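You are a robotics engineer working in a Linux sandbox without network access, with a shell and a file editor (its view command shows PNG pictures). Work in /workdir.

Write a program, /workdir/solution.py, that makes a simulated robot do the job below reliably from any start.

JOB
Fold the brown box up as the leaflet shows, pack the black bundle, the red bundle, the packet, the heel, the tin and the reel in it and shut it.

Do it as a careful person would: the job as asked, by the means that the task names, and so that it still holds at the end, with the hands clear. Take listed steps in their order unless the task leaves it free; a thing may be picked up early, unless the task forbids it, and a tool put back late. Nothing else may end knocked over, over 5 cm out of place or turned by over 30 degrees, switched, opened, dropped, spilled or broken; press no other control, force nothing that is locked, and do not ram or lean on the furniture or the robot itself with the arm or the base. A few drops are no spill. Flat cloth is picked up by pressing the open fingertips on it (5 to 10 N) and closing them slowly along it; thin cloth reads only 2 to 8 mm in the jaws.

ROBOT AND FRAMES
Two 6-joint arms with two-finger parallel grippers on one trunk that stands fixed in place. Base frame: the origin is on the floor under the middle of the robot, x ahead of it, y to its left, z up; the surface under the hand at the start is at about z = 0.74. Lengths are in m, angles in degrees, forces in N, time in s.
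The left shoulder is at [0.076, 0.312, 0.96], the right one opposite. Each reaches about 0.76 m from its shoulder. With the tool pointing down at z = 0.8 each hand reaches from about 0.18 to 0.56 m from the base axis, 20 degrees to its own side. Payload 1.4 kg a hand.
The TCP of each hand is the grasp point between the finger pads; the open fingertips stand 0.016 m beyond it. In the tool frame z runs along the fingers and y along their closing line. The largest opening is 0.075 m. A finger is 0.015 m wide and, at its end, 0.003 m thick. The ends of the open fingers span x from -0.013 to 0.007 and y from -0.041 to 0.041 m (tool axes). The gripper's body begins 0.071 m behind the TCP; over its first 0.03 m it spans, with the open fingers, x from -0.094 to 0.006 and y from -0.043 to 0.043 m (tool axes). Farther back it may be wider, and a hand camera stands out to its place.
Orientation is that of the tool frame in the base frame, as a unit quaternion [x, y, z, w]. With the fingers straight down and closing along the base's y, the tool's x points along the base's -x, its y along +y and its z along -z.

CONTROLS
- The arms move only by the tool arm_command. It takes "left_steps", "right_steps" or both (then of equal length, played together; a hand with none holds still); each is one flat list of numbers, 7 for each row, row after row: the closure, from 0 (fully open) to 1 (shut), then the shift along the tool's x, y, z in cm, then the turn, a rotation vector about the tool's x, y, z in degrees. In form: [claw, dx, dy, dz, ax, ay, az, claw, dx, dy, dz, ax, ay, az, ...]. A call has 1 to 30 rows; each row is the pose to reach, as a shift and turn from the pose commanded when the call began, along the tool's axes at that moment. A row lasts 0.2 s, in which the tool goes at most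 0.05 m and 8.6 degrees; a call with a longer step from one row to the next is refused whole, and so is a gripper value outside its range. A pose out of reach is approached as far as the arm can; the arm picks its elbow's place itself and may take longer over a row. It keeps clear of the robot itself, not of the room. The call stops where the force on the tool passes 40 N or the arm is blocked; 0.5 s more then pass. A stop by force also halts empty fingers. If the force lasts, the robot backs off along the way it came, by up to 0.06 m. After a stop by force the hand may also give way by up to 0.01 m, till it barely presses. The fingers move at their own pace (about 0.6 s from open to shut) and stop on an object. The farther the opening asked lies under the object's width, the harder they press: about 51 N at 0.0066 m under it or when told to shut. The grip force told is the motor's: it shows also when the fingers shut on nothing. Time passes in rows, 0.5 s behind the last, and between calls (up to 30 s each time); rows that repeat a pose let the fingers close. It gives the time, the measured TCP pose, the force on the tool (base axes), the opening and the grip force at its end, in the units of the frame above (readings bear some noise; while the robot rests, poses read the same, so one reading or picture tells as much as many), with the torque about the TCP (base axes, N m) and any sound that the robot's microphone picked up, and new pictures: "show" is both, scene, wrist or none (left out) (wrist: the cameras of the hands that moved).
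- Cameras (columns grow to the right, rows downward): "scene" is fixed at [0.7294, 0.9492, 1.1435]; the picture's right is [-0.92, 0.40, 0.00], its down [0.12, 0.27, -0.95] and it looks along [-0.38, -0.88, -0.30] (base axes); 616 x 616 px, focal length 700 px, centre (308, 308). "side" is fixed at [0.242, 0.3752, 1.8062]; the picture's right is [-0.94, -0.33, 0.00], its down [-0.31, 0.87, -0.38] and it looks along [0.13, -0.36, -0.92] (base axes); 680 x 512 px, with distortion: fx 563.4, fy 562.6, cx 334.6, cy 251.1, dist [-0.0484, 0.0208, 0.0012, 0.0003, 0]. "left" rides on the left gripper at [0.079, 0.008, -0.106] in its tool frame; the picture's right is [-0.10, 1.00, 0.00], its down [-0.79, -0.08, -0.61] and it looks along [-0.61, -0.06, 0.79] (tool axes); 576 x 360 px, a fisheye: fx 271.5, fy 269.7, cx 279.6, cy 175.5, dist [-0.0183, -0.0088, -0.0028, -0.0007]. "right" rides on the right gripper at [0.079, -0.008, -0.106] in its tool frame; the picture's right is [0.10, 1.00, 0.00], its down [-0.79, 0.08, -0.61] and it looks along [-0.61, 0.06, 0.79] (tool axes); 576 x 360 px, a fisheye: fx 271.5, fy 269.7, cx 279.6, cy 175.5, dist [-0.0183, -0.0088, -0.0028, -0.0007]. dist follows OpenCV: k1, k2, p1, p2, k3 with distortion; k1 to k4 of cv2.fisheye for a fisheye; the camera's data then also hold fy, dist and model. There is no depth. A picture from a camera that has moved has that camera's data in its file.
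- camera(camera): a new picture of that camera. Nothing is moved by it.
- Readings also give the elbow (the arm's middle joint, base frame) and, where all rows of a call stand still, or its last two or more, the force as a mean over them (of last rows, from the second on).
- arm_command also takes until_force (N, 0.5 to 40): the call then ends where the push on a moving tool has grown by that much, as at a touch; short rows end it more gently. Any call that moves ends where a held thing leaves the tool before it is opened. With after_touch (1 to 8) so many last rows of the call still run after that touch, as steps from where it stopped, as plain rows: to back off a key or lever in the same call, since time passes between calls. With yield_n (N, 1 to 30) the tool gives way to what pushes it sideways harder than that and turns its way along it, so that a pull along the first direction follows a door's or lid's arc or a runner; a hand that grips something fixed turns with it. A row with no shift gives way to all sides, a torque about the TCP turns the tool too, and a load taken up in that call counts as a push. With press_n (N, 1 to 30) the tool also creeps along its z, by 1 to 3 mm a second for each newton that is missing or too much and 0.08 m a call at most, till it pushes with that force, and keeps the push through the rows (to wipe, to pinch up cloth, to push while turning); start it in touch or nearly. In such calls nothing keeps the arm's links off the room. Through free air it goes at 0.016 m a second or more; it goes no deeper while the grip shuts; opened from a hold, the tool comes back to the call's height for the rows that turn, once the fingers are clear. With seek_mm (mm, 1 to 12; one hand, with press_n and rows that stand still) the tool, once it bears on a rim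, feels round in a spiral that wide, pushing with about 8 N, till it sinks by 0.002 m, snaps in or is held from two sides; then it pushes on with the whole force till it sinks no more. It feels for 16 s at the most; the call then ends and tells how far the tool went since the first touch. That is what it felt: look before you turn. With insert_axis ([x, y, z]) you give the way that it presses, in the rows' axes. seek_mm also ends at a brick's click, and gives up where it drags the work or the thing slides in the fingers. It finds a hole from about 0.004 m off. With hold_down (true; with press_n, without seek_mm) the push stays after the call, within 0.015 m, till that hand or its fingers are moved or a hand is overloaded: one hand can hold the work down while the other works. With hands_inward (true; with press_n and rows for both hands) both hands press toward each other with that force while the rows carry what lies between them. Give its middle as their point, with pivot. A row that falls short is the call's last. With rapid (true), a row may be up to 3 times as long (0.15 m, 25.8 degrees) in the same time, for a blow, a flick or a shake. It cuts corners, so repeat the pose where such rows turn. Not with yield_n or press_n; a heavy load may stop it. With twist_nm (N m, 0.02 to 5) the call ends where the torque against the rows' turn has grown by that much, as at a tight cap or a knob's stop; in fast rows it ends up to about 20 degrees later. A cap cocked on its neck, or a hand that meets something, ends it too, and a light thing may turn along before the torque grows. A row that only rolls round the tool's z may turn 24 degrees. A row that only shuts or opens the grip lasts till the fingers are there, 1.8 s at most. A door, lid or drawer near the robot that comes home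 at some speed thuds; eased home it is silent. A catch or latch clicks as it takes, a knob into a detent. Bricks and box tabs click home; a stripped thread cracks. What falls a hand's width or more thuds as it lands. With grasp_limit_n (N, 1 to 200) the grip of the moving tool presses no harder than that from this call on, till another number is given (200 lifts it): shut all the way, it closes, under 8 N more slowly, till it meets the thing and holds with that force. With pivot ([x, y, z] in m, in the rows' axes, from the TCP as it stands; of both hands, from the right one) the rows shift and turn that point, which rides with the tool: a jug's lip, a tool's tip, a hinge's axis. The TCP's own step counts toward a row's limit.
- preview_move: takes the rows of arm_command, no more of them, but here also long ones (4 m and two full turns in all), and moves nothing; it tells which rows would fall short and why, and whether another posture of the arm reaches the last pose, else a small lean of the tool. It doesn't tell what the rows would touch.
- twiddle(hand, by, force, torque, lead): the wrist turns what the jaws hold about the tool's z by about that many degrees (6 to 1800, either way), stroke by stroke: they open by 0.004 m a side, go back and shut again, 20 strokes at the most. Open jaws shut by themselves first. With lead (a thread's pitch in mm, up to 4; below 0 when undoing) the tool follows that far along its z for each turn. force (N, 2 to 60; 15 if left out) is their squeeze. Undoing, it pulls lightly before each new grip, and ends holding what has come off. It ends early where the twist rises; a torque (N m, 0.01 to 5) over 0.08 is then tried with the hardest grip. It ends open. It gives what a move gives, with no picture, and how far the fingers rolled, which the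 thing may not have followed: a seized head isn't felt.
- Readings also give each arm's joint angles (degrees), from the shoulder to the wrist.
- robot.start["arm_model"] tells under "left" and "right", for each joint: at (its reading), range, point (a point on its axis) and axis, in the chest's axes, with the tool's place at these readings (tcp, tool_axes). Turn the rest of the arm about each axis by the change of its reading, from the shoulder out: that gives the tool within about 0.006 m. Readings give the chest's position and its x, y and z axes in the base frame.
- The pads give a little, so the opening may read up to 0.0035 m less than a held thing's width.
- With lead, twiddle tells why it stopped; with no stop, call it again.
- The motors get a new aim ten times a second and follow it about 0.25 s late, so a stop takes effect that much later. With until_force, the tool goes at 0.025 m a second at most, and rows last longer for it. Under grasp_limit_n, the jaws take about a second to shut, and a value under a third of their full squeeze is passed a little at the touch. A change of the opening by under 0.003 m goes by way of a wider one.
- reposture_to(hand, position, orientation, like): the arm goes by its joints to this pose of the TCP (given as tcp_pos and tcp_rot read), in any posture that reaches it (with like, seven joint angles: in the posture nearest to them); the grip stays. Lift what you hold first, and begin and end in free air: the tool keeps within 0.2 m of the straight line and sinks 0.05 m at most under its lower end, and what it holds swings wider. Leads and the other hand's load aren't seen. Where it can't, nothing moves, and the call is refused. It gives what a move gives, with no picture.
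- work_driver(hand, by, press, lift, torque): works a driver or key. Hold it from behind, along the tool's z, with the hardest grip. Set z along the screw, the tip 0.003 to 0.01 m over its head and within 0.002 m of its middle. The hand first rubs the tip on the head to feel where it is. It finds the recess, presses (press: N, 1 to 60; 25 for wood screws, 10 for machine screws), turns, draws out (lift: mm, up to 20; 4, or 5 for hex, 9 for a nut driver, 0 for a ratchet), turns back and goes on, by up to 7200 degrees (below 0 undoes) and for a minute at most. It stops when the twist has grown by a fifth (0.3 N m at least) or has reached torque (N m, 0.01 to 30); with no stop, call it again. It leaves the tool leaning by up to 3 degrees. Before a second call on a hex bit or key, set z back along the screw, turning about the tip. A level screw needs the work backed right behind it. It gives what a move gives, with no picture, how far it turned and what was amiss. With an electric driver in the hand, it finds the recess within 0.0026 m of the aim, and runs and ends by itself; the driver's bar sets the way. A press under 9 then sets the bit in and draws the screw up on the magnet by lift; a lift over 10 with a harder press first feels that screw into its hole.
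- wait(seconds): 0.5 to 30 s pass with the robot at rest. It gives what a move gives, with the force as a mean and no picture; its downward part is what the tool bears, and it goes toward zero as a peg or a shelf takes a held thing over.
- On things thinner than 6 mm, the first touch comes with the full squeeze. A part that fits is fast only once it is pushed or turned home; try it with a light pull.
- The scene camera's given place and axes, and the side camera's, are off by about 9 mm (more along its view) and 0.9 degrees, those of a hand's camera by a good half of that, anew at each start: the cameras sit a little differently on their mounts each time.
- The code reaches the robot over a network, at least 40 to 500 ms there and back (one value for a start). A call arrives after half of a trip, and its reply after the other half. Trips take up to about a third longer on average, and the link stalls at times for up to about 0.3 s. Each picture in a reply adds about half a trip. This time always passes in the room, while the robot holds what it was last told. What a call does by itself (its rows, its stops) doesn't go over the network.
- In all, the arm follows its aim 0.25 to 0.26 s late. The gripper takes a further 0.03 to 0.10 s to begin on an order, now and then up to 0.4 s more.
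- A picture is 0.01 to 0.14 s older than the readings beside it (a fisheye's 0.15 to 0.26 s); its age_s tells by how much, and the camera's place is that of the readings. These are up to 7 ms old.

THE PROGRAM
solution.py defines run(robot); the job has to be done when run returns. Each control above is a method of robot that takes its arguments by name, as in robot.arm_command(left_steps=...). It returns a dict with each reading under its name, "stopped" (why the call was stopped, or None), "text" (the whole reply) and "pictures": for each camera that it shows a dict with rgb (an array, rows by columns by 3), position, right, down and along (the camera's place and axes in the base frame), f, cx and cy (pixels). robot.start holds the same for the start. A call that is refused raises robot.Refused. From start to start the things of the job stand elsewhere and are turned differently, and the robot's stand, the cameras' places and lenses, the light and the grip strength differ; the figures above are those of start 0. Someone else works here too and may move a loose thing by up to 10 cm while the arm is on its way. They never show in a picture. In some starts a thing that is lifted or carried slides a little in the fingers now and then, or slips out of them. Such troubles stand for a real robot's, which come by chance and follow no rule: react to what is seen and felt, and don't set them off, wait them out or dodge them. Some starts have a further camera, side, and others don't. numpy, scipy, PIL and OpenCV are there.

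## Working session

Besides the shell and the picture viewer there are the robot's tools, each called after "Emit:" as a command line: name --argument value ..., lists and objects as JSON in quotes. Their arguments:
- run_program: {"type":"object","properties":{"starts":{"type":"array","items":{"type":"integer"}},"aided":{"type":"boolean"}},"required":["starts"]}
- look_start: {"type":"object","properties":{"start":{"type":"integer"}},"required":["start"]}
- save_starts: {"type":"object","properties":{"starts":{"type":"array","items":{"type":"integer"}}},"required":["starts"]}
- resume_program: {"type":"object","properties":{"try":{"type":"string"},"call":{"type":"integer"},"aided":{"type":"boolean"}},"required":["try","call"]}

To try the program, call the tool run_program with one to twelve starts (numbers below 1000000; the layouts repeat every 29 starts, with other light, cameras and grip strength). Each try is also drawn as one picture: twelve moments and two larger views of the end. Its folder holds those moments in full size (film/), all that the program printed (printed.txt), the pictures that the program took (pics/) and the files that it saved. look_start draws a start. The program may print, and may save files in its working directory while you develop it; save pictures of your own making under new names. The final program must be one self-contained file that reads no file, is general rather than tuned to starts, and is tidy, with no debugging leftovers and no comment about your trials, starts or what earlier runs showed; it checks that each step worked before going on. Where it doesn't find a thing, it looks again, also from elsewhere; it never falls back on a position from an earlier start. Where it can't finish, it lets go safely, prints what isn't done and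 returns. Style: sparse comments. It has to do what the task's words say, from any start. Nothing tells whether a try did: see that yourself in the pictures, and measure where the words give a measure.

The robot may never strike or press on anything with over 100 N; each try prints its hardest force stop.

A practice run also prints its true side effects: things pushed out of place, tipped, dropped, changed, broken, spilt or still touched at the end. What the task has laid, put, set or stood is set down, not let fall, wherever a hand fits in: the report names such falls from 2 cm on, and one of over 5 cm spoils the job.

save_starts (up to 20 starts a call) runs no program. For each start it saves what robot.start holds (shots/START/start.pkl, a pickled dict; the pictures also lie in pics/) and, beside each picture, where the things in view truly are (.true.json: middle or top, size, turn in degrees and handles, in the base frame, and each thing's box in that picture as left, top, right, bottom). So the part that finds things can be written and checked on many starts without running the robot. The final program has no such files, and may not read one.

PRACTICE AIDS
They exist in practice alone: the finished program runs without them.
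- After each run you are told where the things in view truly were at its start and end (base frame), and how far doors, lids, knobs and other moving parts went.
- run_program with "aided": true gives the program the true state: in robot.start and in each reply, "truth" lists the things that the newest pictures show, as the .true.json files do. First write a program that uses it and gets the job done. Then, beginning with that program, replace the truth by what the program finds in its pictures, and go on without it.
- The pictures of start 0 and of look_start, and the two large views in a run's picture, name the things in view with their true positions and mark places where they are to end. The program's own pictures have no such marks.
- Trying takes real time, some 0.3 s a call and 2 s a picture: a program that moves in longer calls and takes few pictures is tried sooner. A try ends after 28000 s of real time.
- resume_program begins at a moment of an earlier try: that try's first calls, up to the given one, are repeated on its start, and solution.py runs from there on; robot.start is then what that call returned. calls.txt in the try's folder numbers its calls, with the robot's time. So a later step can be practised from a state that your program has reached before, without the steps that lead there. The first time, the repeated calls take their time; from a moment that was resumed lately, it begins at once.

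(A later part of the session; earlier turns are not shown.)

```bash
cd /workdir && cat dev/core.py dev/motion.py
```

```text
import numpy as np
import cv2
from scipy.spatial.transform import Rotation as Rot
from scipy.optimize import least_squares

X, Y, Z = np.eye(3)
DOWN = np.diag([-1.0, 1.0, -1.0])
HANDS = ("left", "right")
JOINTS = [0, 1, 3, 4, 5, 6]
TIP = np.array([3.0, 0.0, 14.5])                        # shut fingertips in the tool frame


# ---- geometry (lengths in mm, angles in degrees)

def unit(v):
    v = np.asarray(v, float)
    return v / np.linalg.norm(v, axis=-1, keepdims=True)


def rot(axis, deg):
    return cv2.Rodrigues(unit(axis) * np.radians(deg))[0]


def rotvec(R):
    return np.degrees(Rot.from_matrix(R).as_rotvec())


def pose(p=(0, 0, 0), R=np.eye(3)):
    T = np.eye(4)
    T[:3, :3], T[:3, 3] = R, p
    return T


def nudge(x):
    return pose(x[:3], cv2.Rodrigues(np.radians(x[3:6]))[0])


def inv(T):
    return pose(-T[:3, :3].T @ T[:3, 3], T[:3, :3].T)


def apply(T, P):
    return np.asarray(P, float) @ T[:3, :3].T + T[:3, 3]


def blend(A, B, t):
    turn = rotvec(A[:3, :3].T @ B[:3, :3])
    return pose(A[:3, 3] * (1 - t) + B[:3, 3] * t, A[:3, :3] @ cv2.Rodrigues(np.radians(turn * t))[0])


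def apart(A, B):
    return np.linalg.norm(A[:3, 3] - B[:3, 3]), np.linalg.norm(rotvec(A[:3, :3].T @ B[:3, :3]))


def wrap(a):
    return (a + 180) % 360 - 180


# ---- cameras

class Picture:
    def __init__(self, data):
        self.rgb = data["rgb"]
        self.f = np.array([data["f"], data.get("fy", data["f"])])
        self.c = np.array([data["cx"], data["cy"]])
        self.k = np.zeros(5) if data.get("dist") is None else np.asarray(data["dist"], float)
        self.fisheye = data.get("model") == "fisheye"
        axes = np.array([data["right"], data["down"], data["along"]]).T
        self.T = pose(np.asarray(data["position"]) * 1000, Rot.from_matrix(axes).as_matrix())

    def project(self, P, T=None):
        v = apply(inv(self.T if T is None else T), P)
        xy, z, k = v[..., :2], v[..., 2:], self.k
        if self.fisheye:
            r = np.linalg.norm(xy, axis=-1, keepdims=True) + 1e-9
            t = np.minimum(np.arctan2(r, z), 1.45)
            s = t * t
            return xy / r * t * (1 + s * (k[0] + s * (k[1] + s * (k[2] + s * k[3])))) * self.f + self.c
        return self.distort(np.clip(xy / np.maximum(z, 1.0), -1.5, 1.5)) * self.f + self.c

    def distort(self, xy):
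        k, x, y = self.k, xy[..., 0], xy[..., 1]
        s = x * x + y * y
        g = 1 + s * (k[0] + s * (k[1] + s * k[4]))
        return np.stack([x * g + 2 * k[2] * x * y + k[3] * (s + 2 * x * x),
                         y * g + 2 * k[3] * x * y + k[2] * (s + 2 * y * y)], -1)

    def rays(self, px, T=None):
        seen, k = (np.asarray(px, float) - self.c) / self.f, self.k
        if self.fisheye:
            d = np.linalg.norm(seen, axis=-1, keepdims=True) + 1e-9
            t = d
            for _ in range(8):
                s = np.minimum(t, 1.45) ** 2
                t = d / (1 + s * (k[0] + s * (k[1] + s * (k[2] + s * k[3]))))
            v = np.concatenate([seen / d * np.sin(t), np.cos(t)], -1)
        else:
            xy = seen
            for _ in range(8):
                xy = xy + seen - self.distort(xy)
            v = unit(np.concatenate([xy, np.ones_like(xy[..., :1])], -1))
        return v @ (self.T if T is None else T)[:3, :3].T

    def inside(self, px, rim=4):
        h, w = self.rgb.shape[:2]
        ok = (px[..., 0] > rim) & (px[..., 0] < w - 1 - rim) & (px[..., 1] > rim) & (px[..., 1] < h - 1 - rim)
        if self.fisheye:
            ok &= np.linalg.norm((px - self.c) / self.f, axis=-1) < 1.0
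        return ok


def sample(image, px):
    px = px.astype(np.float32)
    return cv2.remap(image, px[..., 0], px[..., 1], cv2.INTER_LINEAR, borderMode=cv2.BORDER_REPLICATE)


def peak(score):
    """Sub-sample place and height of the maximum of each row."""
    rows = np.arange(len(score))
    k = np.clip(score.argmax(1), 1, score.shape[1] - 2)
    a, b, c = score[rows, k - 1], score[rows, k], score[rows, k + 1]
    return k + np.clip(0.5 * (a - c) / np.minimum(a - 2 * b + c, -1e-6), -1, 1), b


def robust_step(residual, x, sigma, scale):
    """One Gauss-Newton step on Cauchy-weighted residuals with a zero-mean prior on x."""
    r = residual(x)
    J = np.array([(residual(x + e * 1e-3) - r) / 1e-3 for e in np.eye(len(x))]).T
    w = 1 / (scale ** 2 + r ** 2)
    H = J.T @ (J * w[:, None]) + np.diag(1 / sigma ** 2)
    return x - np.linalg.solve(H, J.T @ (w * r) + x / sigma ** 2), H


FINGER_OUTER = [(7, 40.6, 12), (7, 42.8, 0), (7, 44.9, -12), (7, 48.0, -20), (7, 60.6, -50)]
FINGER_INNER = [(5.5, 37.5, 14), (-3.1, 37.5, 14.1), (-8, 37.5, 9.5), (-17.4, 37.5, -1.6), (-30.5, 37.5, -22.5)]


def fit_mount(pictures, mount):
    """Where the hand camera sits on the tool, from the outline of the open fingers."""
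    P, D, side = [], [], []
    for line, out in ((FINGER_OUTER, 1), (FINGER_INNER, -1)):
        for a, b in zip(np.array(line[:-1], float), np.array(line[1:], float)):
            for t in np.arange(0, 1, 1.5 / np.linalg.norm(b - a)):
                for s in (1, -1):
                    P.append((a + t * (b - a)) * [1, s, 1]), D.append(unit(b - a) * [1, s, 1]), side.append(s * out)
    P, D, side = np.array(P), np.array(D), np.array(side)
    pic = pictures[0]
    grey = np.mean([p.rgb.max(-1) for p in pictures], 0).astype(np.float32)
    tips = np.log(cv2.GaussianBlur(grey, (0, 0), 0.6) + 20)
    x, sigma = np.zeros(6), np.array([5, 5, 5, 0.4, 0.4, 0.4])
    for reach in (30, 16, 8, 4, 3):
        px = pic.project(P, mount @ nudge(x))
        along = unit(pic.project(P + 0.1 * D, mount @ nudge(x)) - px)
        normal = np.c_[along[:, 1], -along[:, 0]] * side[:, None]
        steps = np.arange(-reach - 1, reach + 1.1, 0.5)
        line = sample(tips if reach > 4 else grey, px[:, None] + normal[:, None] * steps[:, None])
        k, _ = peak(line[:, 4:] - line[:, :-4])
        found = px + normal * (k / 2 - reach)[:, None]
        for _ in range(5):
            x, _ = robust_step(lambda v: ((pic.project(P, mount @ nudge(v)) - found) * normal).sum(1), x, sigma,
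                               max(0.7, reach / 5))
    miss = ((pic.project(P, mount @ nudge(x)) - found) * normal).sum(1)
    return mount @ nudge(x), np.median(np.abs(miss))


# ---- arms

class Arm:
    """Kinematics of one arm, and a fitted model of how the real tool differs from its readings."""
    SIGMA = np.r_[[2.5] * 6, [3.0] * 3, [0.7] * 3, [2.0] * 3, [0.6] * 6, [0.25] * 6]
    PLAY = np.array([-0.15, 0.0, 0.1, -0.4, -0.55, -0.85])

    def __init__(self, model, chest):
        self.at = np.array(model["at"])[JOINTS]
        self.low, self.high = np.array(model["range"])[JOINTS].T
        self.low[2] = 18
        self.points = (np.array(model["point"])[JOINTS] + chest) * 1000
        self.axes = unit(np.array(model["axis"])[JOINTS])
        self.home = pose((np.array(model["tcp"]) + chest) * 1000,
                         Rot.from_matrix(np.array(model["tool_axes"]).T).as_matrix())
        self.K = np.array([np.cross(np.eye(3), a) for a in self.axes])
        self.set_error(np.zeros(len(self.SIGMA)))

    def set_error(self, e):
        self.error = e
        foot = pose(self.points[0])
        self.foot = foot @ nudge(e[6:12]) @ inv(foot)
        self.end = pose(e[12:15])

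    def chain(self, q):
        a = np.radians(q - self.at)[:, None, None]
        turns = np.eye(3) + np.sin(a) * self.K + (1 - np.cos(a)) * (self.K @ self.K)
        R, p, points, axes = np.eye(3), np.zeros(3), np.empty((6, 3)), np.empty((6, 3))
        for i in range(6):
            points[i], axes[i] = R @ self.points[i] + p, R @ self.axes[i]
            R = R @ turns[i]
            p = points[i] - R @ self.points[i]
        return pose(p, R) @ self.home, points, axes

    def fk(self, q):
        return self.chain(q)[0]

    def jacobian(self, q):
        T, points, axes = self.chain(q)
        return T, np.vstack([np.cross(axes, T[:3, 3] - points).T, axes.T])

    def ik(self, T, q=None):
        """Joint angles for a pose, and how many degrees they keep from the joints' ends."""
        if q is None:
            d = T[:3, 3] - self.points[0]
            q = np.array([np.degrees(np.arctan2(d[1], d[0])) * self.axes[0][2], 40, 80, 40, 90, 0])
        for _ in range(25):
            M, J = self.jacobian(q)
            miss = np.r_[T[:3, 3] - M[:3, 3], cv2.Rodrigues(T[:3, :3] @ M[:3, :3].T)[0].ravel() * 200]
            if np.abs(miss).max() < 0.02:
                q = np.r_[q[:5], wrap(q[5])]
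                return q, min((q - self.low).min(), (self.high - q).min())
            J[3:] *= 200
            step = np.degrees(np.linalg.solve(J.T @ J + 10 * np.eye(6), J.T @ miss))
            q = q + step * min(1, 25 / np.abs(step).max())
            q[2] = max(q[2], 2)
        return q, -99.0

    def slip(self, q, way):
        e = self.error
        return e[:6] + e[15:21] * (q - [40, 40, 80, 50, 90, 0]) / 50 + (self.PLAY + e[21:27]) * way

    def real(self, q, way):
        return self.foot @ self.fk(q + self.slip(q, way)) @ self.end

    def solve(self, T, q=None, way=0.0):
        """Motor angles that bring the real tool to T."""
        joints, room = self.ik(inv(self.foot) @ T @ inv(self.end), q)
        q = joints - self.slip(joints, way)
        q = joints - self.slip(q, way)
        return q, room if room == -99 else min((q - self.low).min(), (self.high - q).min())


STICK = np.array([0.15, 1.2, 0.8, 0.82, 0.85, 0.9])       # joint friction as an angle, degrees
SAG = np.array([0.0, 0.3, 0.2, 0.0, 0.0, 0.0])
GAIN = np.array([80, 80, 80, 10, 10, 10]) * np.pi / 180   # joint stiffness, N m per degree


class Failed(Exception):
    pass


class Stopped(Failed):
    pass


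def tool(tip, z, x, at=TIP):
    """The tool pose that has its point `at` on `tip`, its fingers along z and its flat side toward x."""
    z = unit(z)
    y = unit(np.cross(z, x))
    R = np.array([np.cross(y, z), y, z]).T
    return pose(np.asarray(tip, float) - R @ at, R)


class Step:
    """A waypoint: real tool pose, closure, force to lean with, and the most mm per row on the way there."""

    def __init__(self, T=None, gap=None, push=(0, 0, 0), pace=30.0, rows=1, swing=False):
        self.T, self.gap, self.push = T, gap, np.asarray(push, float)
        self.pace, self.rows, self.swing = pace, rows, swing


class Hand:
    def __init__(self, name, start):
        self.name = name
        self.arm = Arm(start["arm_model"][name], np.array(start["chest position"]))
        self.read(start)
        self.settle()
        self.way = np.zeros(6)
        self.claw = float(np.clip(1 - self.gap / 75, 0, 1))
        self.mount = inv(self.told) @ Picture(start["pictures"][name]).T

    def read(self, reply):
        n = self.name
        self.told = pose(np.array(reply[n + "_tcp_pos"]) * 1000, Rot.from_quat(reply[n + "_tcp_rot"]).as_matrix())
        self.q = np.array(reply[n + "_joint angles"])[JOINTS]
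        self.force = np.array(reply[n + "_force"])
        self.gap = reply[n + "_finger_gap"] * 1000

    def settle(self):
        """Takes the measured pose as the commanded one, as the robot does after a stop."""
        self.sent, self.aim, self.at = self.told, self.q, self.q
        self.lead, self.push = np.zeros(6), np.zeros(3)

    @property
    def T(self):
        return self.arm.real(self.q, self.way)

    @property
    def goal(self):
        return self.arm.real(self.aim, self.way)

    @property
    def tip(self):
        return apply(self.T, TIP)

    def give(self, direction):
        """How many mm the tip yields for each newton along this direction."""
        lever = self.arm.jacobian(self.q)[1][:3].T @ direction
        return lever @ (np.radians(lever / 1000 / GAIN))

    def flex(self, q):
        return self.arm.jacobian(q)[1][:3].T @ self.push / 1000 / GAIN

    def rows(self, step):
        """Commands for one waypoint, led by the joints' friction and by the force asked."""
        if step.T is None and step.push.any() and not self.moved:
            self.aim = self.q
        self.moved = True
        A, push = self.goal, self.push
        B = A if step.T is None else step.T
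        claw = self.claw if step.gap is None else 1 - step.gap / 75
        far, turn = apart(A, B)
        count = max(step.rows, int(np.ceil(max(far / step.pace, turn / min(7.0, step.pace)))))
        out, first = [], self.aim
        if step.swing:
            last, room = self.arm.solve(B, None, self.way)
            count = max(count, int(np.abs(last - first).max() / 8) + 1)
        for t in np.arange(1, count + 1) / count:
            if step.swing:
                q = first + t * (last - first)
            else:
                q, room = self.arm.solve(blend(A, B, t), self.aim, self.way)
            if room < 0:
                raise Failed(f"the {self.name} arm cannot reach {B[:3, 3].round()} {q.round()} {room}")
            way = np.clip(self.way + (q - self.aim) / 0.7, -1, 1)
            q = q - (self.arm.slip(q, way) - self.arm.slip(q, self.way))
            self.aim, self.way = q, way
            self.push = push + t * (step.push - push)
            q = q + self.flex(q)
            moving = np.abs(q - self.at) > 0.15
            self.lead = np.where(moving, np.sign(q - self.at), self.lead)
            self.at = np.where(moving, q, self.at)
            command = q + STICK * self.lead - SAG
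            out.append((self.arm.fk(np.clip(command, self.arm.low - [0, 0, 4, 0, 0, 0] + 0.5, self.arm.high - 0.5)), claw))
        self.claw = claw
        return out


class Rig:
    def __init__(self, robot):
        self.robot = robot
        self.hands = {n: Hand(n, robot.start) for n in HANDS}
        self.reply = robot.start
        self.calls = self.clicks = 0

    def call(self, control, **args):
        reply = getattr(self.robot, control)(**args)
        self.calls += 1
        self.clicks += sum(line.count("click") for line in reply.get("text", "").split("\n") if "heard" in line)
        if "left_tcp_pos" in reply:
            self.reply = reply
            for hand in self.hands.values():
                hand.read(reply)
        return reply

    def picture(self, camera):
        return Picture(self.call("camera", camera=camera)["pictures"][camera])

    def move(self, squeeze=None, **plans):
        """Plays lists of Steps, one list for each hand named, in step with each other."""
        tracks = {n: [] for n in plans}
        for H in map(self.hands.get, plans):
            H.at, H.moved = H.q + H.flex(H.q), False
        for i in range(max(len(p) for p in plans.values())):
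            for n, plan in plans.items():
                if i < len(plan):
                    tracks[n] += self.hands[n].rows(plan[i])
            longest = max(len(t) for t in tracks.values())
            for t in tracks.values():
                t += t[-1:] * (longest - len(t))
        last, rows = {n: self.hands[n].sent for n in plans}, []
        for i in range(longest):
            gaps = [apart(last[n], tracks[n][i][0]) for n in plans]
            parts = max(1, int(np.ceil(max(max(far / 48, turn / 8.3) for far, turn in gaps))))
            rows += [{n: (blend(last[n], tracks[n][i][0], (k + 1) / parts), tracks[n][i][1]) for n in plans}
                     for k in range(parts)]
            last = {n: tracks[n][i][0] for n in plans}
        for i in range(0, len(rows), 30):
            self.send(rows[i:i + 30], squeeze)
        for _ in range(3):
            before = [self.hands[n].q for n in plans]
            if not any(np.abs(H.q - H.aim).max() > 4 and not H.push.any() for H in map(self.hands.get, plans)):
                break
            self.send(rows[-1:] * 2)
            if max(np.abs(self.hands[n].q - q).max() for n, q in zip(plans, before)) < 1:
                break

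    def send(self, rows, squeeze=None):
        args = {} if squeeze is None else {"grasp_limit_n": squeeze}
        for n in rows[0]:
            back = inv(self.hands[n].sent)
            args[n + "_steps"] = [float(v) for row in rows for D in [back @ row[n][0]]
                                  for v in (row[n][1], *D[:3, 3] / 10, *rotvec(D[:3, :3]))]
            self.hands[n].sent = rows[-1][n][0]
        reply = self.call("arm_command", **args)
        short = [line for line in reply["text"].split("\n") if "out of reach" in line]
        if reply["stopped"] or short:
            idle = {n: [Step(push=H.push, rows=2)] for n, H in self.hands.items() if n not in rows[0] and H.push.any()}
            for n in HANDS if reply["stopped"] else rows[0]:
                self.hands[n].settle()
            if idle and reply["stopped"]:
                self.move(**idle)
            raise Stopped(str(reply["stopped"] or short))
```

```bash
cd /workdir && cat dev/job.py
```

```text
# ---- the job

SIDE = {"left": 1, "right": -1}
OTHER = {"left": "right", "right": "left"}
TABLE = 740.0


def lean(forward=0.0, inward=0.0):
    """Finger direction for the left hand: down, tipped away from the robot and toward the middle."""
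    return rot(X, -inward) @ rot(Y, -forward) @ -Z


def postures(*keys):
    """Finger and flat-side directions by fold angle, from rows of: angle, forward lean, inward lean, heading."""
    K = np.array(keys, float)

    def grip(a):
        forward, inward, heading = (np.interp(a, K[:, 0], K[:, i]) for i in (1, 2, 3))
        return lean(forward, inward), rot(Z, heading) @ X
    return grip


class Job:
    def __init__(self, robot):
        self.rig = Rig(robot)
        self.hands = self.rig.hands
        self.box = None
        self.angles = {name: 0.0 for name in PANELS if name != "bottom"}
        self.seen = {}

    def frame(self, hand):
        return self.seen.get(hand, self.box)

    def at(self, hand, tip, z=-Z, x=-X, point=TIP):
        """A tool pose from the box frame, written for the left hand and mirrored for the right one."""
        m = np.array([1, SIDE[hand], 1])
        return self.frame(hand) @ tool(m * tip, m * z, m * x, m * point)

    def way(self, hand, v):
        return self.frame(hand)[:3, :3] @ (np.array([1, SIDE[hand], 1]) * v)

    def where(self, hand, point=TIP):
        m = np.array([1, SIDE[hand], 1])
        return m * apply(inv(self.frame(hand)) @ self.hands[hand].T, m * point)

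    def go(self, hand, *steps, squeeze=None):
        self.rig.move(squeeze, **{hand: list(steps)})

    def attempt(self, hand, *steps, squeeze=None):
        try:
            self.go(hand, *steps, squeeze=squeeze)
        except Stopped:
            return False
        return True

    def eased(self, hand, T):
        """T with the fingers tipped away from the arm's foot as far as its reach demands."""
        arm, tip = self.hands[hand].arm, apply(T, TIP)
        for deg in range(0, 61, 4):
            M = about(tip, np.cross(tip - arm.points[0], Z), deg) @ T
            q, room = arm.solve(M)
            if room > -99 and q[2] > 32 and q[3] < arm.high[3] - 4:
                return M
        return T

    def travel(self, hand, T, gap=None, height=110.0, pace=15.0):
        """Up, across and down to T."""
        A = self.hands[hand].goal
        top = max(TABLE + height, min(A[2, 3], T[2, 3]))
        up, over = (self.eased(hand, pose(Z * max(0, top - M[2, 3])) @ M) for M in (A, T))
        self.go(hand, Step(up, pace=20), Step(over, gap, pace=40, swing=True), Step(T, pace=pace))

    def park(self, hand):
        s = SIDE[hand]
        self.travel(hand, tool([300, s * 290, TABLE + 170], -Z, -X), height=150, pace=40)

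    def press_to(self, hand, T, direction, force, most, near=1.5):
        """Moves to T against a resistance, leaning along the direction as hard as it takes."""
        H = self.hands[hand]
        for _ in range(6):
            self.go(hand, Step(T, push=direction * force, pace=5, rows=2))
            short = (apply(T, TIP) - H.tip) @ direction
            if short < near or force >= most:
                break
            force = min(most, force + short / H.give(direction) * 0.8)
        return short, force

    def hold(self, hand, x, y, force=18.0, z=lean(15, 25), turn=-X):
        """Pins the bottom to the table."""
        H = self.hands[hand]
        self.travel(hand, self.at(hand, [x, y, 25], z, turn), 0)
        self.go(hand, Step(self.at(hand, [x, y, -3], z, turn), pace=6))
        self.go(hand, Step(pose(-2 * Z) @ H.T, push=-force * Z, rows=3))

    def let_up(self, hand, by=25):
        H = self.hands[hand]
        self.go(hand, Step(rows=2), Step(self.eased(hand, pose(by * Z) @ H.goal), pace=10))

    def look_flat(self, hand):
        H = self.hands[hand]
        camera, count, miss = fit_flat(self.rig.picture(hand), inv(self.frame(hand)) @ H.T @ H.mount, (14, 8, 5, 4, 4))
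        self.seen[hand] = H.T @ H.mount @ inv(camera)
        return count, miss

    def pinch_ear(self, hand, pitch=22):
        """Grips the back ear across its width, one finger in the slit beside it."""
        H, gap = self.hands[hand], 58
        inner = TIP - Y * gap / 2

        def spot(z):
            return self.at(hand, [96, 103, z], lean(pitch, 0.5), -X, inner)

        self.travel(hand, spot(16), gap)
        for attempt in range(5):
            self.look_flat(hand)
            self.go(hand, Step(spot(8), gap, pace=4))
            self.look_flat(hand)
            self.attempt(hand, Step(spot(0), pace=3), Step(spot(0), push=-8 * Z, rows=2))
            for g, rows in ((53, 1), (49, 1), (45.7, 1), (42.5, 3), (39, 1)):
                self.attempt(hand, Step(None, g, push=-8 * Z, rows=rows))
            print(' pinch', H.gap, self.where(hand), H.force)
            if H.gap > 41.3:
                self.go(hand, Step(None, 30, push=-6 * Z, rows=2), Step(pose(Z) @ H.T, rows=2))
                return
            self.go(hand, Step(pose(14 * Z) @ H.goal, pace=4), Step(spot(16), gap, rows=3))
        raise Failed("the ear could not be gripped")

    def slide(self, hand, target):
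        H = self.hands[hand]
        self.look_flat(hand)
        self.go(hand, Step(target @ inv(self.box) @ H.goal, pace=8))

    def against(self, hand, panel, angles, spot, z, x, away=0.0):
        """The pose in which the shut fingers touch a panel's outer face, their tip over this spot of the blank."""
        F = frames({**self.angles, **angles})[panel]
        m = np.array([1, SIDE[hand], 1])
        T = tool(apply(F, m * [*spot, 0]), m * z, m * x)
        P = apply(inv(F) @ T, FINGERS)
        depth = P[within(PANELS[panel][3], P), 2].max()
        return self.frame(hand) @ pose(-(depth + away) * F[:3, 2]) @ T, self.frame(hand)[:3, :3] @ F[:3, 2]

    def push_over(self, hand, panel, spot, grip, end, force, start=None, back=30, also=lambda a: {}):
        """Pushes a panel round its crease; grip gives the finger's directions at each angle."""
        first = self.angles[panel] if start is None else start

        def at(a, away=0.0):
            return self.against(hand, panel, {panel: a, **also(a)}, spot, *grip(a), away)

        steps = []
        for a in np.linspace(first, end, int((end - first) / 8) + 2):
            T, normal = at(a)
            steps.append(Step(T, push=normal * force * min(1, (a - first) / 20), pace=6))
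        self.go(hand, *steps)
        print(' press', self.press_to(hand, T, normal, force, 2.5 * force), self.where(hand), self.hands[hand].force)
        self.note('pressed')
        self.go(hand, *[Step(at(a, 3)[0], pace=6) for a in np.linspace(end, end - back, 7)[1:]])

    def side_up(self, hand):
        H, name = self.hands[hand], hand + " side"
        hinge = np.array([0, 106.5, MID])
        self.hold(OTHER[hand], 0, 25)
        grip, B = H.T, self.frame(hand)
        turn = lambda a: B @ about(hinge * [1, SIDE[hand], 1], X, SIDE[hand] * a) @ inv(B) @ grip
        self.go(hand, *[Step(turn(a), pace=4) for a in range(8, 49, 8)])
        self.note('turned')
        self.go(hand, Step(turn(30), pace=4), Step(None, 52, rows=3))
        self.go(hand, Step(H.goal @ pose([0, 0, -30]), pace=6))
        self.sense('released')
        a = self.angles[name]
        grip = postures((90, 10, 45, 180), (135, 10, 25, 180))
        T = self.against(hand, name, {}, (10, 147), *grip(a), 4)[0]
        self.travel(hand, pose(self.way(hand, 22 * Y + 3 * Z)) @ T, 0, height=70)
        self.go(hand, Step(T, pace=6))
        return grip

    def ear_in(self, hand, which):
        name, s = f"{hand} {which} ear", 1 if which == "back" else -1
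        if s > 0:
            grip = postures((0, 0, 28, 180), (90, -6, 5, 180), (150, -3, -10, 160))
        else:
            grip = postures((0, 0, 44, 95), (45, 6, 34, 90), (90, 12, 10, 80), (150, 8, -12, 80))
        spot, side = (s * 122, 128), self.angles[hand + ' side']
        also = lambda a: {hand + ' side': side + np.interp(a, [0, 10, 40, 90, 150], [0, 18, 18, 4, -3])}
        T = self.against(hand, name, {}, spot, *grip(0), 16)[0]
        self.travel(hand, pose(self.way(hand, rot(X, side) @ Y * 40)) @ T, 0, height=80)
        self.go(hand, Step(T, pace=10))
        self.push_over(hand, name, spot, grip, (162 if hand == 'left' else 154) if s > 0 else 146, 1.3, back=55, also=also)
        self.sense(name)
        self.let_up(hand, 45)

    def grip_on(self, hand, panel, spot, into, flat, **angles):
        """The pose for gripping a panel at a spot of the blank, the fingers pointing along `into` on it."""
        m = np.array([1, SIDE[hand], 1])
        F = frames({**self.angles, **angles})[panel]
        return self.frame(hand) @ F @ tool(m * [*spot, MID], m * [*into, 0], m * [*flat, 0])

    def wall_pose(self, hand, x, tilt, angle):
        name = hand + " side"
        return self.grip_on(hand, name, (x, 121), (np.tan(np.radians(tilt)), -1), (-1, 0), **{name: angle})

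    def take_wall(self, hand, x, tilt):
        H, angle = self.hands[hand], self.angles[hand + " side"]
        T = self.wall_pose(hand, x, tilt, angle)
        self.travel(hand, pose(self.wall_pose(hand, x, 0, angle)[:3, 2] * -50) @ T, 30, height=125)
        self.sense('wall', (hand,))
        T = self.wall_pose(hand, x, tilt, angle)
        self.go(hand, Step(T, pace=8), Step(T, 0, rows=4))
        print(' wall grip', H.gap, self.where(hand), apply(inv(self.box) @ T, TIP))
        self.go(hand, Step(self.wall_pose(hand, x, tilt, max(angle, 86)), pace=6))
        self.note('gripped')
        return inv(self.box) @ H.goal

    def tipped(self, flat, deg):
        """The box tipped up about its back crease, or for angles below zero about its front crease."""
        return flat @ about(np.array([79.0 * np.sign(deg), 0, 0]), Y, deg)

    def raise_front(self, hand, grip, y=10):
        """Lifts the nose of the box for the hand to grip the front strip, and lowers it while the strip is held up."""
        other, home = OTHER[hand], pose([350, 0, TABLE])

        def at(lift, back, front, bend, force):
            self.box = home @ about(318.7 * X, Y, lift) @ about(79 * X, Y, back)
            T = self.grip_on(hand, "inner", (-157, y), (1, -0.47), (0, 1), front=front, top=bend / 2, inner=bend / 2)
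            push = rot(Y, lift + back + front) @ Z * force
            return Step(T, push=push, pace=12), Step(self.box @ grip, push=-push - Z * force, pace=12)

        self.go(other, at(0, 5, 0, 0, 0)[1], at(14, 10, 0, 0, 0)[1])
        self.note('nose up')
        flat, T = at(14, 10, 0, 0, 0)[0].T, at(14, 10, 0, 20, 0)[0].T
        self.travel(hand, pose(-40 * flat[:3, 2]) @ T, 66, height=215, pace=14)
        self.go(hand, Step(T, pace=12), Step(T, 0, rows=5))
        self.note(f'strip grip {self.hands[hand].gap}')
        keys = np.array([(14, 10, 0, 20, 0), (10, 11, 22, 18, 3), (0, 13, 66, 12, 3), (0, 12, 92, 10, 3)])
        path = [at(*key) for a, b in zip(keys[:-1], keys[1:]) for key in np.linspace(a, b, 5)[1:]]
        self.rig.move(**{hand: [p[0] for p in path], other: [p[1] for p in path]})
        self.sense('front folded', ('scene',))
        self.rig.move(**{n: [step] for n, step in zip((hand, other), at(0, 14, 60, 4, 0))})
        self.let_go(hand, 30, 40)
        self.sense('front rests', ('scene',))

        def under(back, front, force, away=0.0):
            self.box = home @ about(79 * X, Y, back)
            T, normal = self.against(hand, "inner", {"front": front, "top": 0, "inner": 0}, (-160, y),
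                                     rot(Y, -back) @ lean(6, 25), Y, away)
            return Step(T, push=normal * force, pace=8), Step(self.box @ grip, push=-Z * 2.5 * force, pace=8)

        T = under(14, 46, 0, 9)[0].T
        self.go(hand, Step(T @ pose(-45 * Z), 0, pace=15), Step(T, pace=10))
        self.note('under')
        path = [under(*key) for key in np.linspace((14, 52, 1), (0, 78, 3), 4)]
        self.rig.move(**{hand: [p[0] for p in path], other: [p[1] for p in path]})
        self.sense('front up', ('scene',))

    def pin_wall(self, hand, force=22):
        """Stands the gripped wall upright and presses it on the table."""
        H = self.hands[hand]
        hinge = np.array([0, SIDE[hand] * 106.5, MID])
        turn = self.box @ about(hinge, X, SIDE[hand] * 4) @ inv(self.box)
        self.go(hand, Step(turn @ H.goal, pace=5), Step(None, push=-force * Z, rows=3))

    def roll_front(self, hand, y=15):
        """Rolls the inner wall over the ears with the far finger; the near one backs the front wall at the end."""
        H, first, z = self.hands[hand], self.angles["front"], lean(0, 25)

        def bent(total):
            return frames({"front": 90, "top": min(90, total * 0.55), "inner": total - min(90, total * 0.55)})["inner"]

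        def spot(total):
            F = bent(total)
            P = apply(F, [-134.8 - np.interp(total, [0, 40, 90, 130, 180], [39, 40, 41, 38, 34]), y, 0])
            return P - X * np.interp(total, [0, 15, 90, 130, 180], [5, 3, 1.5, 0, 0]), F[:3, 2]

        def step(total, force, slack=10, rows=2):
            P, normal = spot(total)
            gap = max(0, (45 if total < 90 else P[0] + 80.5) + slack)
            T = self.at(hand, P, z, Y, TIP + Y * gap / 2)
            return Step(T, gap, push=self.way(hand, normal * force * [1 if total < 90 else 0.3, 1, 1]), pace=6, rows=rows)

        def reached():
            tip = self.where(hand, TIP + Y * H.gap / 2)
            totals = np.arange(0, 181.0)
            return totals[np.argmin([np.linalg.norm((spot(t)[0] - tip)[::2]) for t in totals])], tip

        for a in np.linspace(first, 90, 3)[1:]:
            T, normal = self.against(hand, "inner", {"front": a}, (-166, y), z, Y)
            self.go(hand, Step(T, push=normal * 3, pace=6))
        self.go(hand, step(0, 3, rows=6))
        self.note('front up')
        total, force = 0, 5.0
        for _ in range(20):
            aim = min(total + 20, 140)
            self.go(hand, step(aim, force, np.interp(aim, [110, 140], [10, 3])))
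            total, tip = reached()
            self.note(f'aim {aim} at {total} f {force:.1f} gap {H.gap:.0f} {tip} {H.force}')
            force = np.clip(force + (aim - total - 4) * 0.15, 3, 16)
            if total > 130:
                break
        self.sense('hooked', ('side', 'scene'))
        for total in (150, 165, 180):
            self.attempt(hand, step(total, force, -1, 3))
            self.note(f'{total} gap {H.gap:.1f} {reached()} {H.force}')
        self.attempt(hand, Step(None, 3, rows=2))
        self.latch_front(hand)

    def latch_front(self, hand, y=15):
        """Squeezes the double wall and wipes it downward, so that the tabs sink into the bottom."""
        H, z = self.hands[hand], lean(0, 25)
        x = self.where(hand)[0]
        for attempt in range(4):
            self.attempt(hand, Step(self.at(hand, [x, y, 22], z, Y), 15, pace=6), Step(None, 0, rows=3), squeeze=200)
            self.note(f'closed {H.gap} {self.where(hand)} {H.force}')
            x = self.where(hand)[0]
            for force in (12, 18, 24, 28):
                self.attempt(hand, Step(None, 0, push=-force * Z, rows=3), squeeze=10)
                self.note(f'wipe {force} gap {H.gap:.1f} {self.where(hand)} {H.force} {self.rig.reply[hand+"_grasp_force"]}')
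                if self.rig.clicks >= 2:
                    break
            self.attempt(hand, Step(None, 15, rows=3), squeeze=200)
            if self.rig.clicks >= 2:
                break
        else:
            raise Failed("the front wall's tabs did not click")
        x += 2.5
        self.attempt(hand, Step(None, 24, rows=2), squeeze=200)
        self.go(hand, Step(self.at(hand, [x, y, 66], z, Y), pace=12), Step(None, 0, rows=2))
        self.note('open')
        for force in (3, 18):
            self.attempt(hand, Step(self.at(hand, [x, y, 52], z, Y), push=-force * Z, pace=5, rows=2))
            self.note(f'top {force} {self.where(hand)} {H.force}')
        self.let_up(hand, 30)
        self.sense('rolled')

    def let_go(self, hand, gap=30, by=55):
        H = self.hands[hand]
        if H.push.any():
            self.attempt(hand, Step(H.T, rows=3))
        self.attempt(hand, Step(None, gap, rows=3))
        self.go(hand, Step(H.goal @ pose(-by * Z), pace=14))

    def take_front(self, hand):
        """Grips the front wall, leaning out of the other hand's way."""
        T = self.at(hand, [-75.7, 76, 26], lean(0, 42), Y)
        self.travel(hand, pose(45 * Z) @ T, 40, height=90)
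        self.go(hand, Step(T, pace=10), Step(T, 0, rows=4))
        self.note(f'front grip {self.hands[hand].gap}')

    def wing_pose(self, hand, back, lid, wing):
        name = hand + " wing"
        return self.grip_on(hand, name, (222, 124), (-0.47, -1), (-1, 0), back=back, lid=lid, **{name: wing})

    def take_wing(self, hand):
        T, flat = (self.wing_pose(hand, self.angles["back"], self.angles["lid"], a) for a in (28, 0))
        self.travel(hand, pose(-45 * flat[:3, 2]) @ T, 70, height=150)
        self.sense('before wing', ('scene', hand))
        T = self.wing_pose(hand, self.angles["back"], self.angles["lid"], 28)
        self.go(hand, Step(T, pace=10), Step(T, 0, rows=5))
        self.note(f'wing grip {self.hands[hand].gap}')
        assert self.hands[hand].gap>1

    def shape(self, hand, at, *keys, push=0.0):
        """Carries a gripped panel through these sets of fold angles, leaning on the back wall with `push`."""
        steps = []
        for a, b in zip(np.array(keys[:-1], float), np.array(keys[1:], float)):
            count = int(np.abs(b - a).max() / 8) + 1
            for key in np.linspace(a, b, count + 1)[1:]:
                steps.append(Step(at(hand, *key), push=self.box[:3, :3] @ rot(Y, -key[0]) @ Z * push, pace=16))
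        self.go(hand, *steps)
        self.note(str(keys[-1]))

    def start_back(self, hand):
        """Tips the box toward the hand for it to take its wing, and lowers it while that hand keeps the lid up."""
        other, flat = OTHER[hand], self.box
        grip = inv(flat) @ self.hands[other].T
        home = pose([355, 0, TABLE])

        def at(t, start):
            B = blend(start, home, t)
            turn = about(apply(B, -79 * X), Z, SIDE[hand] * 28 * max(0, t - 0.3) / 0.7)
            return pose([10 * t, 0, min(20 * t, 6)]) @ turn @ self.tipped(B, -28 * t)

        self.go(other, *[Step(at(t, flat) @ grip, pace=14) for t in (0.3, 0.65, 1)])
        self.box = at(1, home)
        self.take_wing(hand)
        print(' true', self.box[:3, 3], rotvec(self.box[:3, :3]), 'planned', at(1, home)[:3, 3], rotvec(at(1, home)[:3, :3]))
        off = self.box @ inv(at(1, home))
        wing, wall = [], []
        for t in np.linspace(0, 1, 7)[1:]:
            self.box = blend(off @ at(1 - t, home), at(1 - t, home), t)
            wing.append(Step(self.wing_pose(hand, 70 * t, -10 * t, 28), push=rot(Y, -70 * t) @ Z * 3 * t ** 0.5, pace=16))
            wall.append(Step(at(1 - t, home) @ grip, push=-12 * t * t * Z, pace=16))
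        self.rig.move(**{hand: wing, other: wall})
        self.go(other, Step(None, push=-18 * Z, rows=2))
        self.sense('lowered', ('scene',))

    def flap_pose(self, hand, back, lid, flap):
        return self.grip_on(hand, "flap", (299, 30), (-1, -0.5), (0, 1), back=back, lid=lid, flap=flap)

    def shift_box(self, hand, x, yaw):
        """Slides the box by the hand that grips it."""
        H, target = self.hands[hand], pose([x, 0, TABLE], rot(Z, yaw))
        grip = inv(self.box) @ H.T
        self.go(hand, Step(H.T, rows=2), Step(target @ grip, pace=5), Step(target @ grip, push=-12 * Z, rows=2))
        self.box = target

    def fold_flap(self, hand):
        back, lid = self.angles["back"], self.angles["lid"]
        T = self.flap_pose(hand, back, lid, 30)
        self.travel(hand, pose(-35 * self.flap_pose(hand, back, lid, 0)[:3, 2]) @ T, 70, height=200)
        self.sense('before flap', ('scene', hand))
        back, lid = self.angles["back"], self.angles["lid"]
        T = self.flap_pose(hand, back, lid, 30)
        self.go(hand, Step(T, pace=10), Step(T, 0, rows=5))
        self.note(f'flap grip {self.hands[hand].gap}')
        self.shape(hand, self.flap_pose, (back, lid, 30), (24, 8, 140))
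        B = self.box
        self.sense('flap', ('scene',))
        self.box = B
        self.shape(hand, self.flap_pose, (24, 8, 140), (45, 40, 72))
        self.let_go(hand, 40)
        self.sense('flap', ('scene', 'side'))

    def behind(self, hand, back, lid, force, away=0.0):
        grip = postures((48, -5, 52, 180), (90, 8, 45, 180), (130, 10, 30, 180), (180, 10, 22, 180))
        T, normal = self.against(hand, "lid", {"back": back, "lid": lid}, (235, 68), *grip(back + lid), away)
        return Step(T, push=normal * force, pace=10)

    def push_lid(self, hand, *keys):
        self.go(hand, *[self.behind(hand, *key) for a, b in zip(keys[:-1], keys[1:]) for key in np.linspace(a, b, 5)[1:]])

    def astride(self, hand, lid, flap, spread=0.0, away=0.0, push=0.0):
        """One fingertip on the lid and one on its flap."""
        F = frames({"back": 90, "lid": lid, "flap": flap})
        upper, lower = apply(F["lid"], [253, 35, 0]), apply(F["flap"], [300, 35, 0])
        across = unit(upper - lower)
        z = rot(across, -22) @ np.cross(Y, across)
        T = self.at(hand, (upper + lower) / 2 - z * away, z, Y)
        return Step(T, np.linalg.norm(upper - lower) + spread, push=self.way(hand, rot(Y, -90 - lid) @ [-push, 0, 2]), pace=6)
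```

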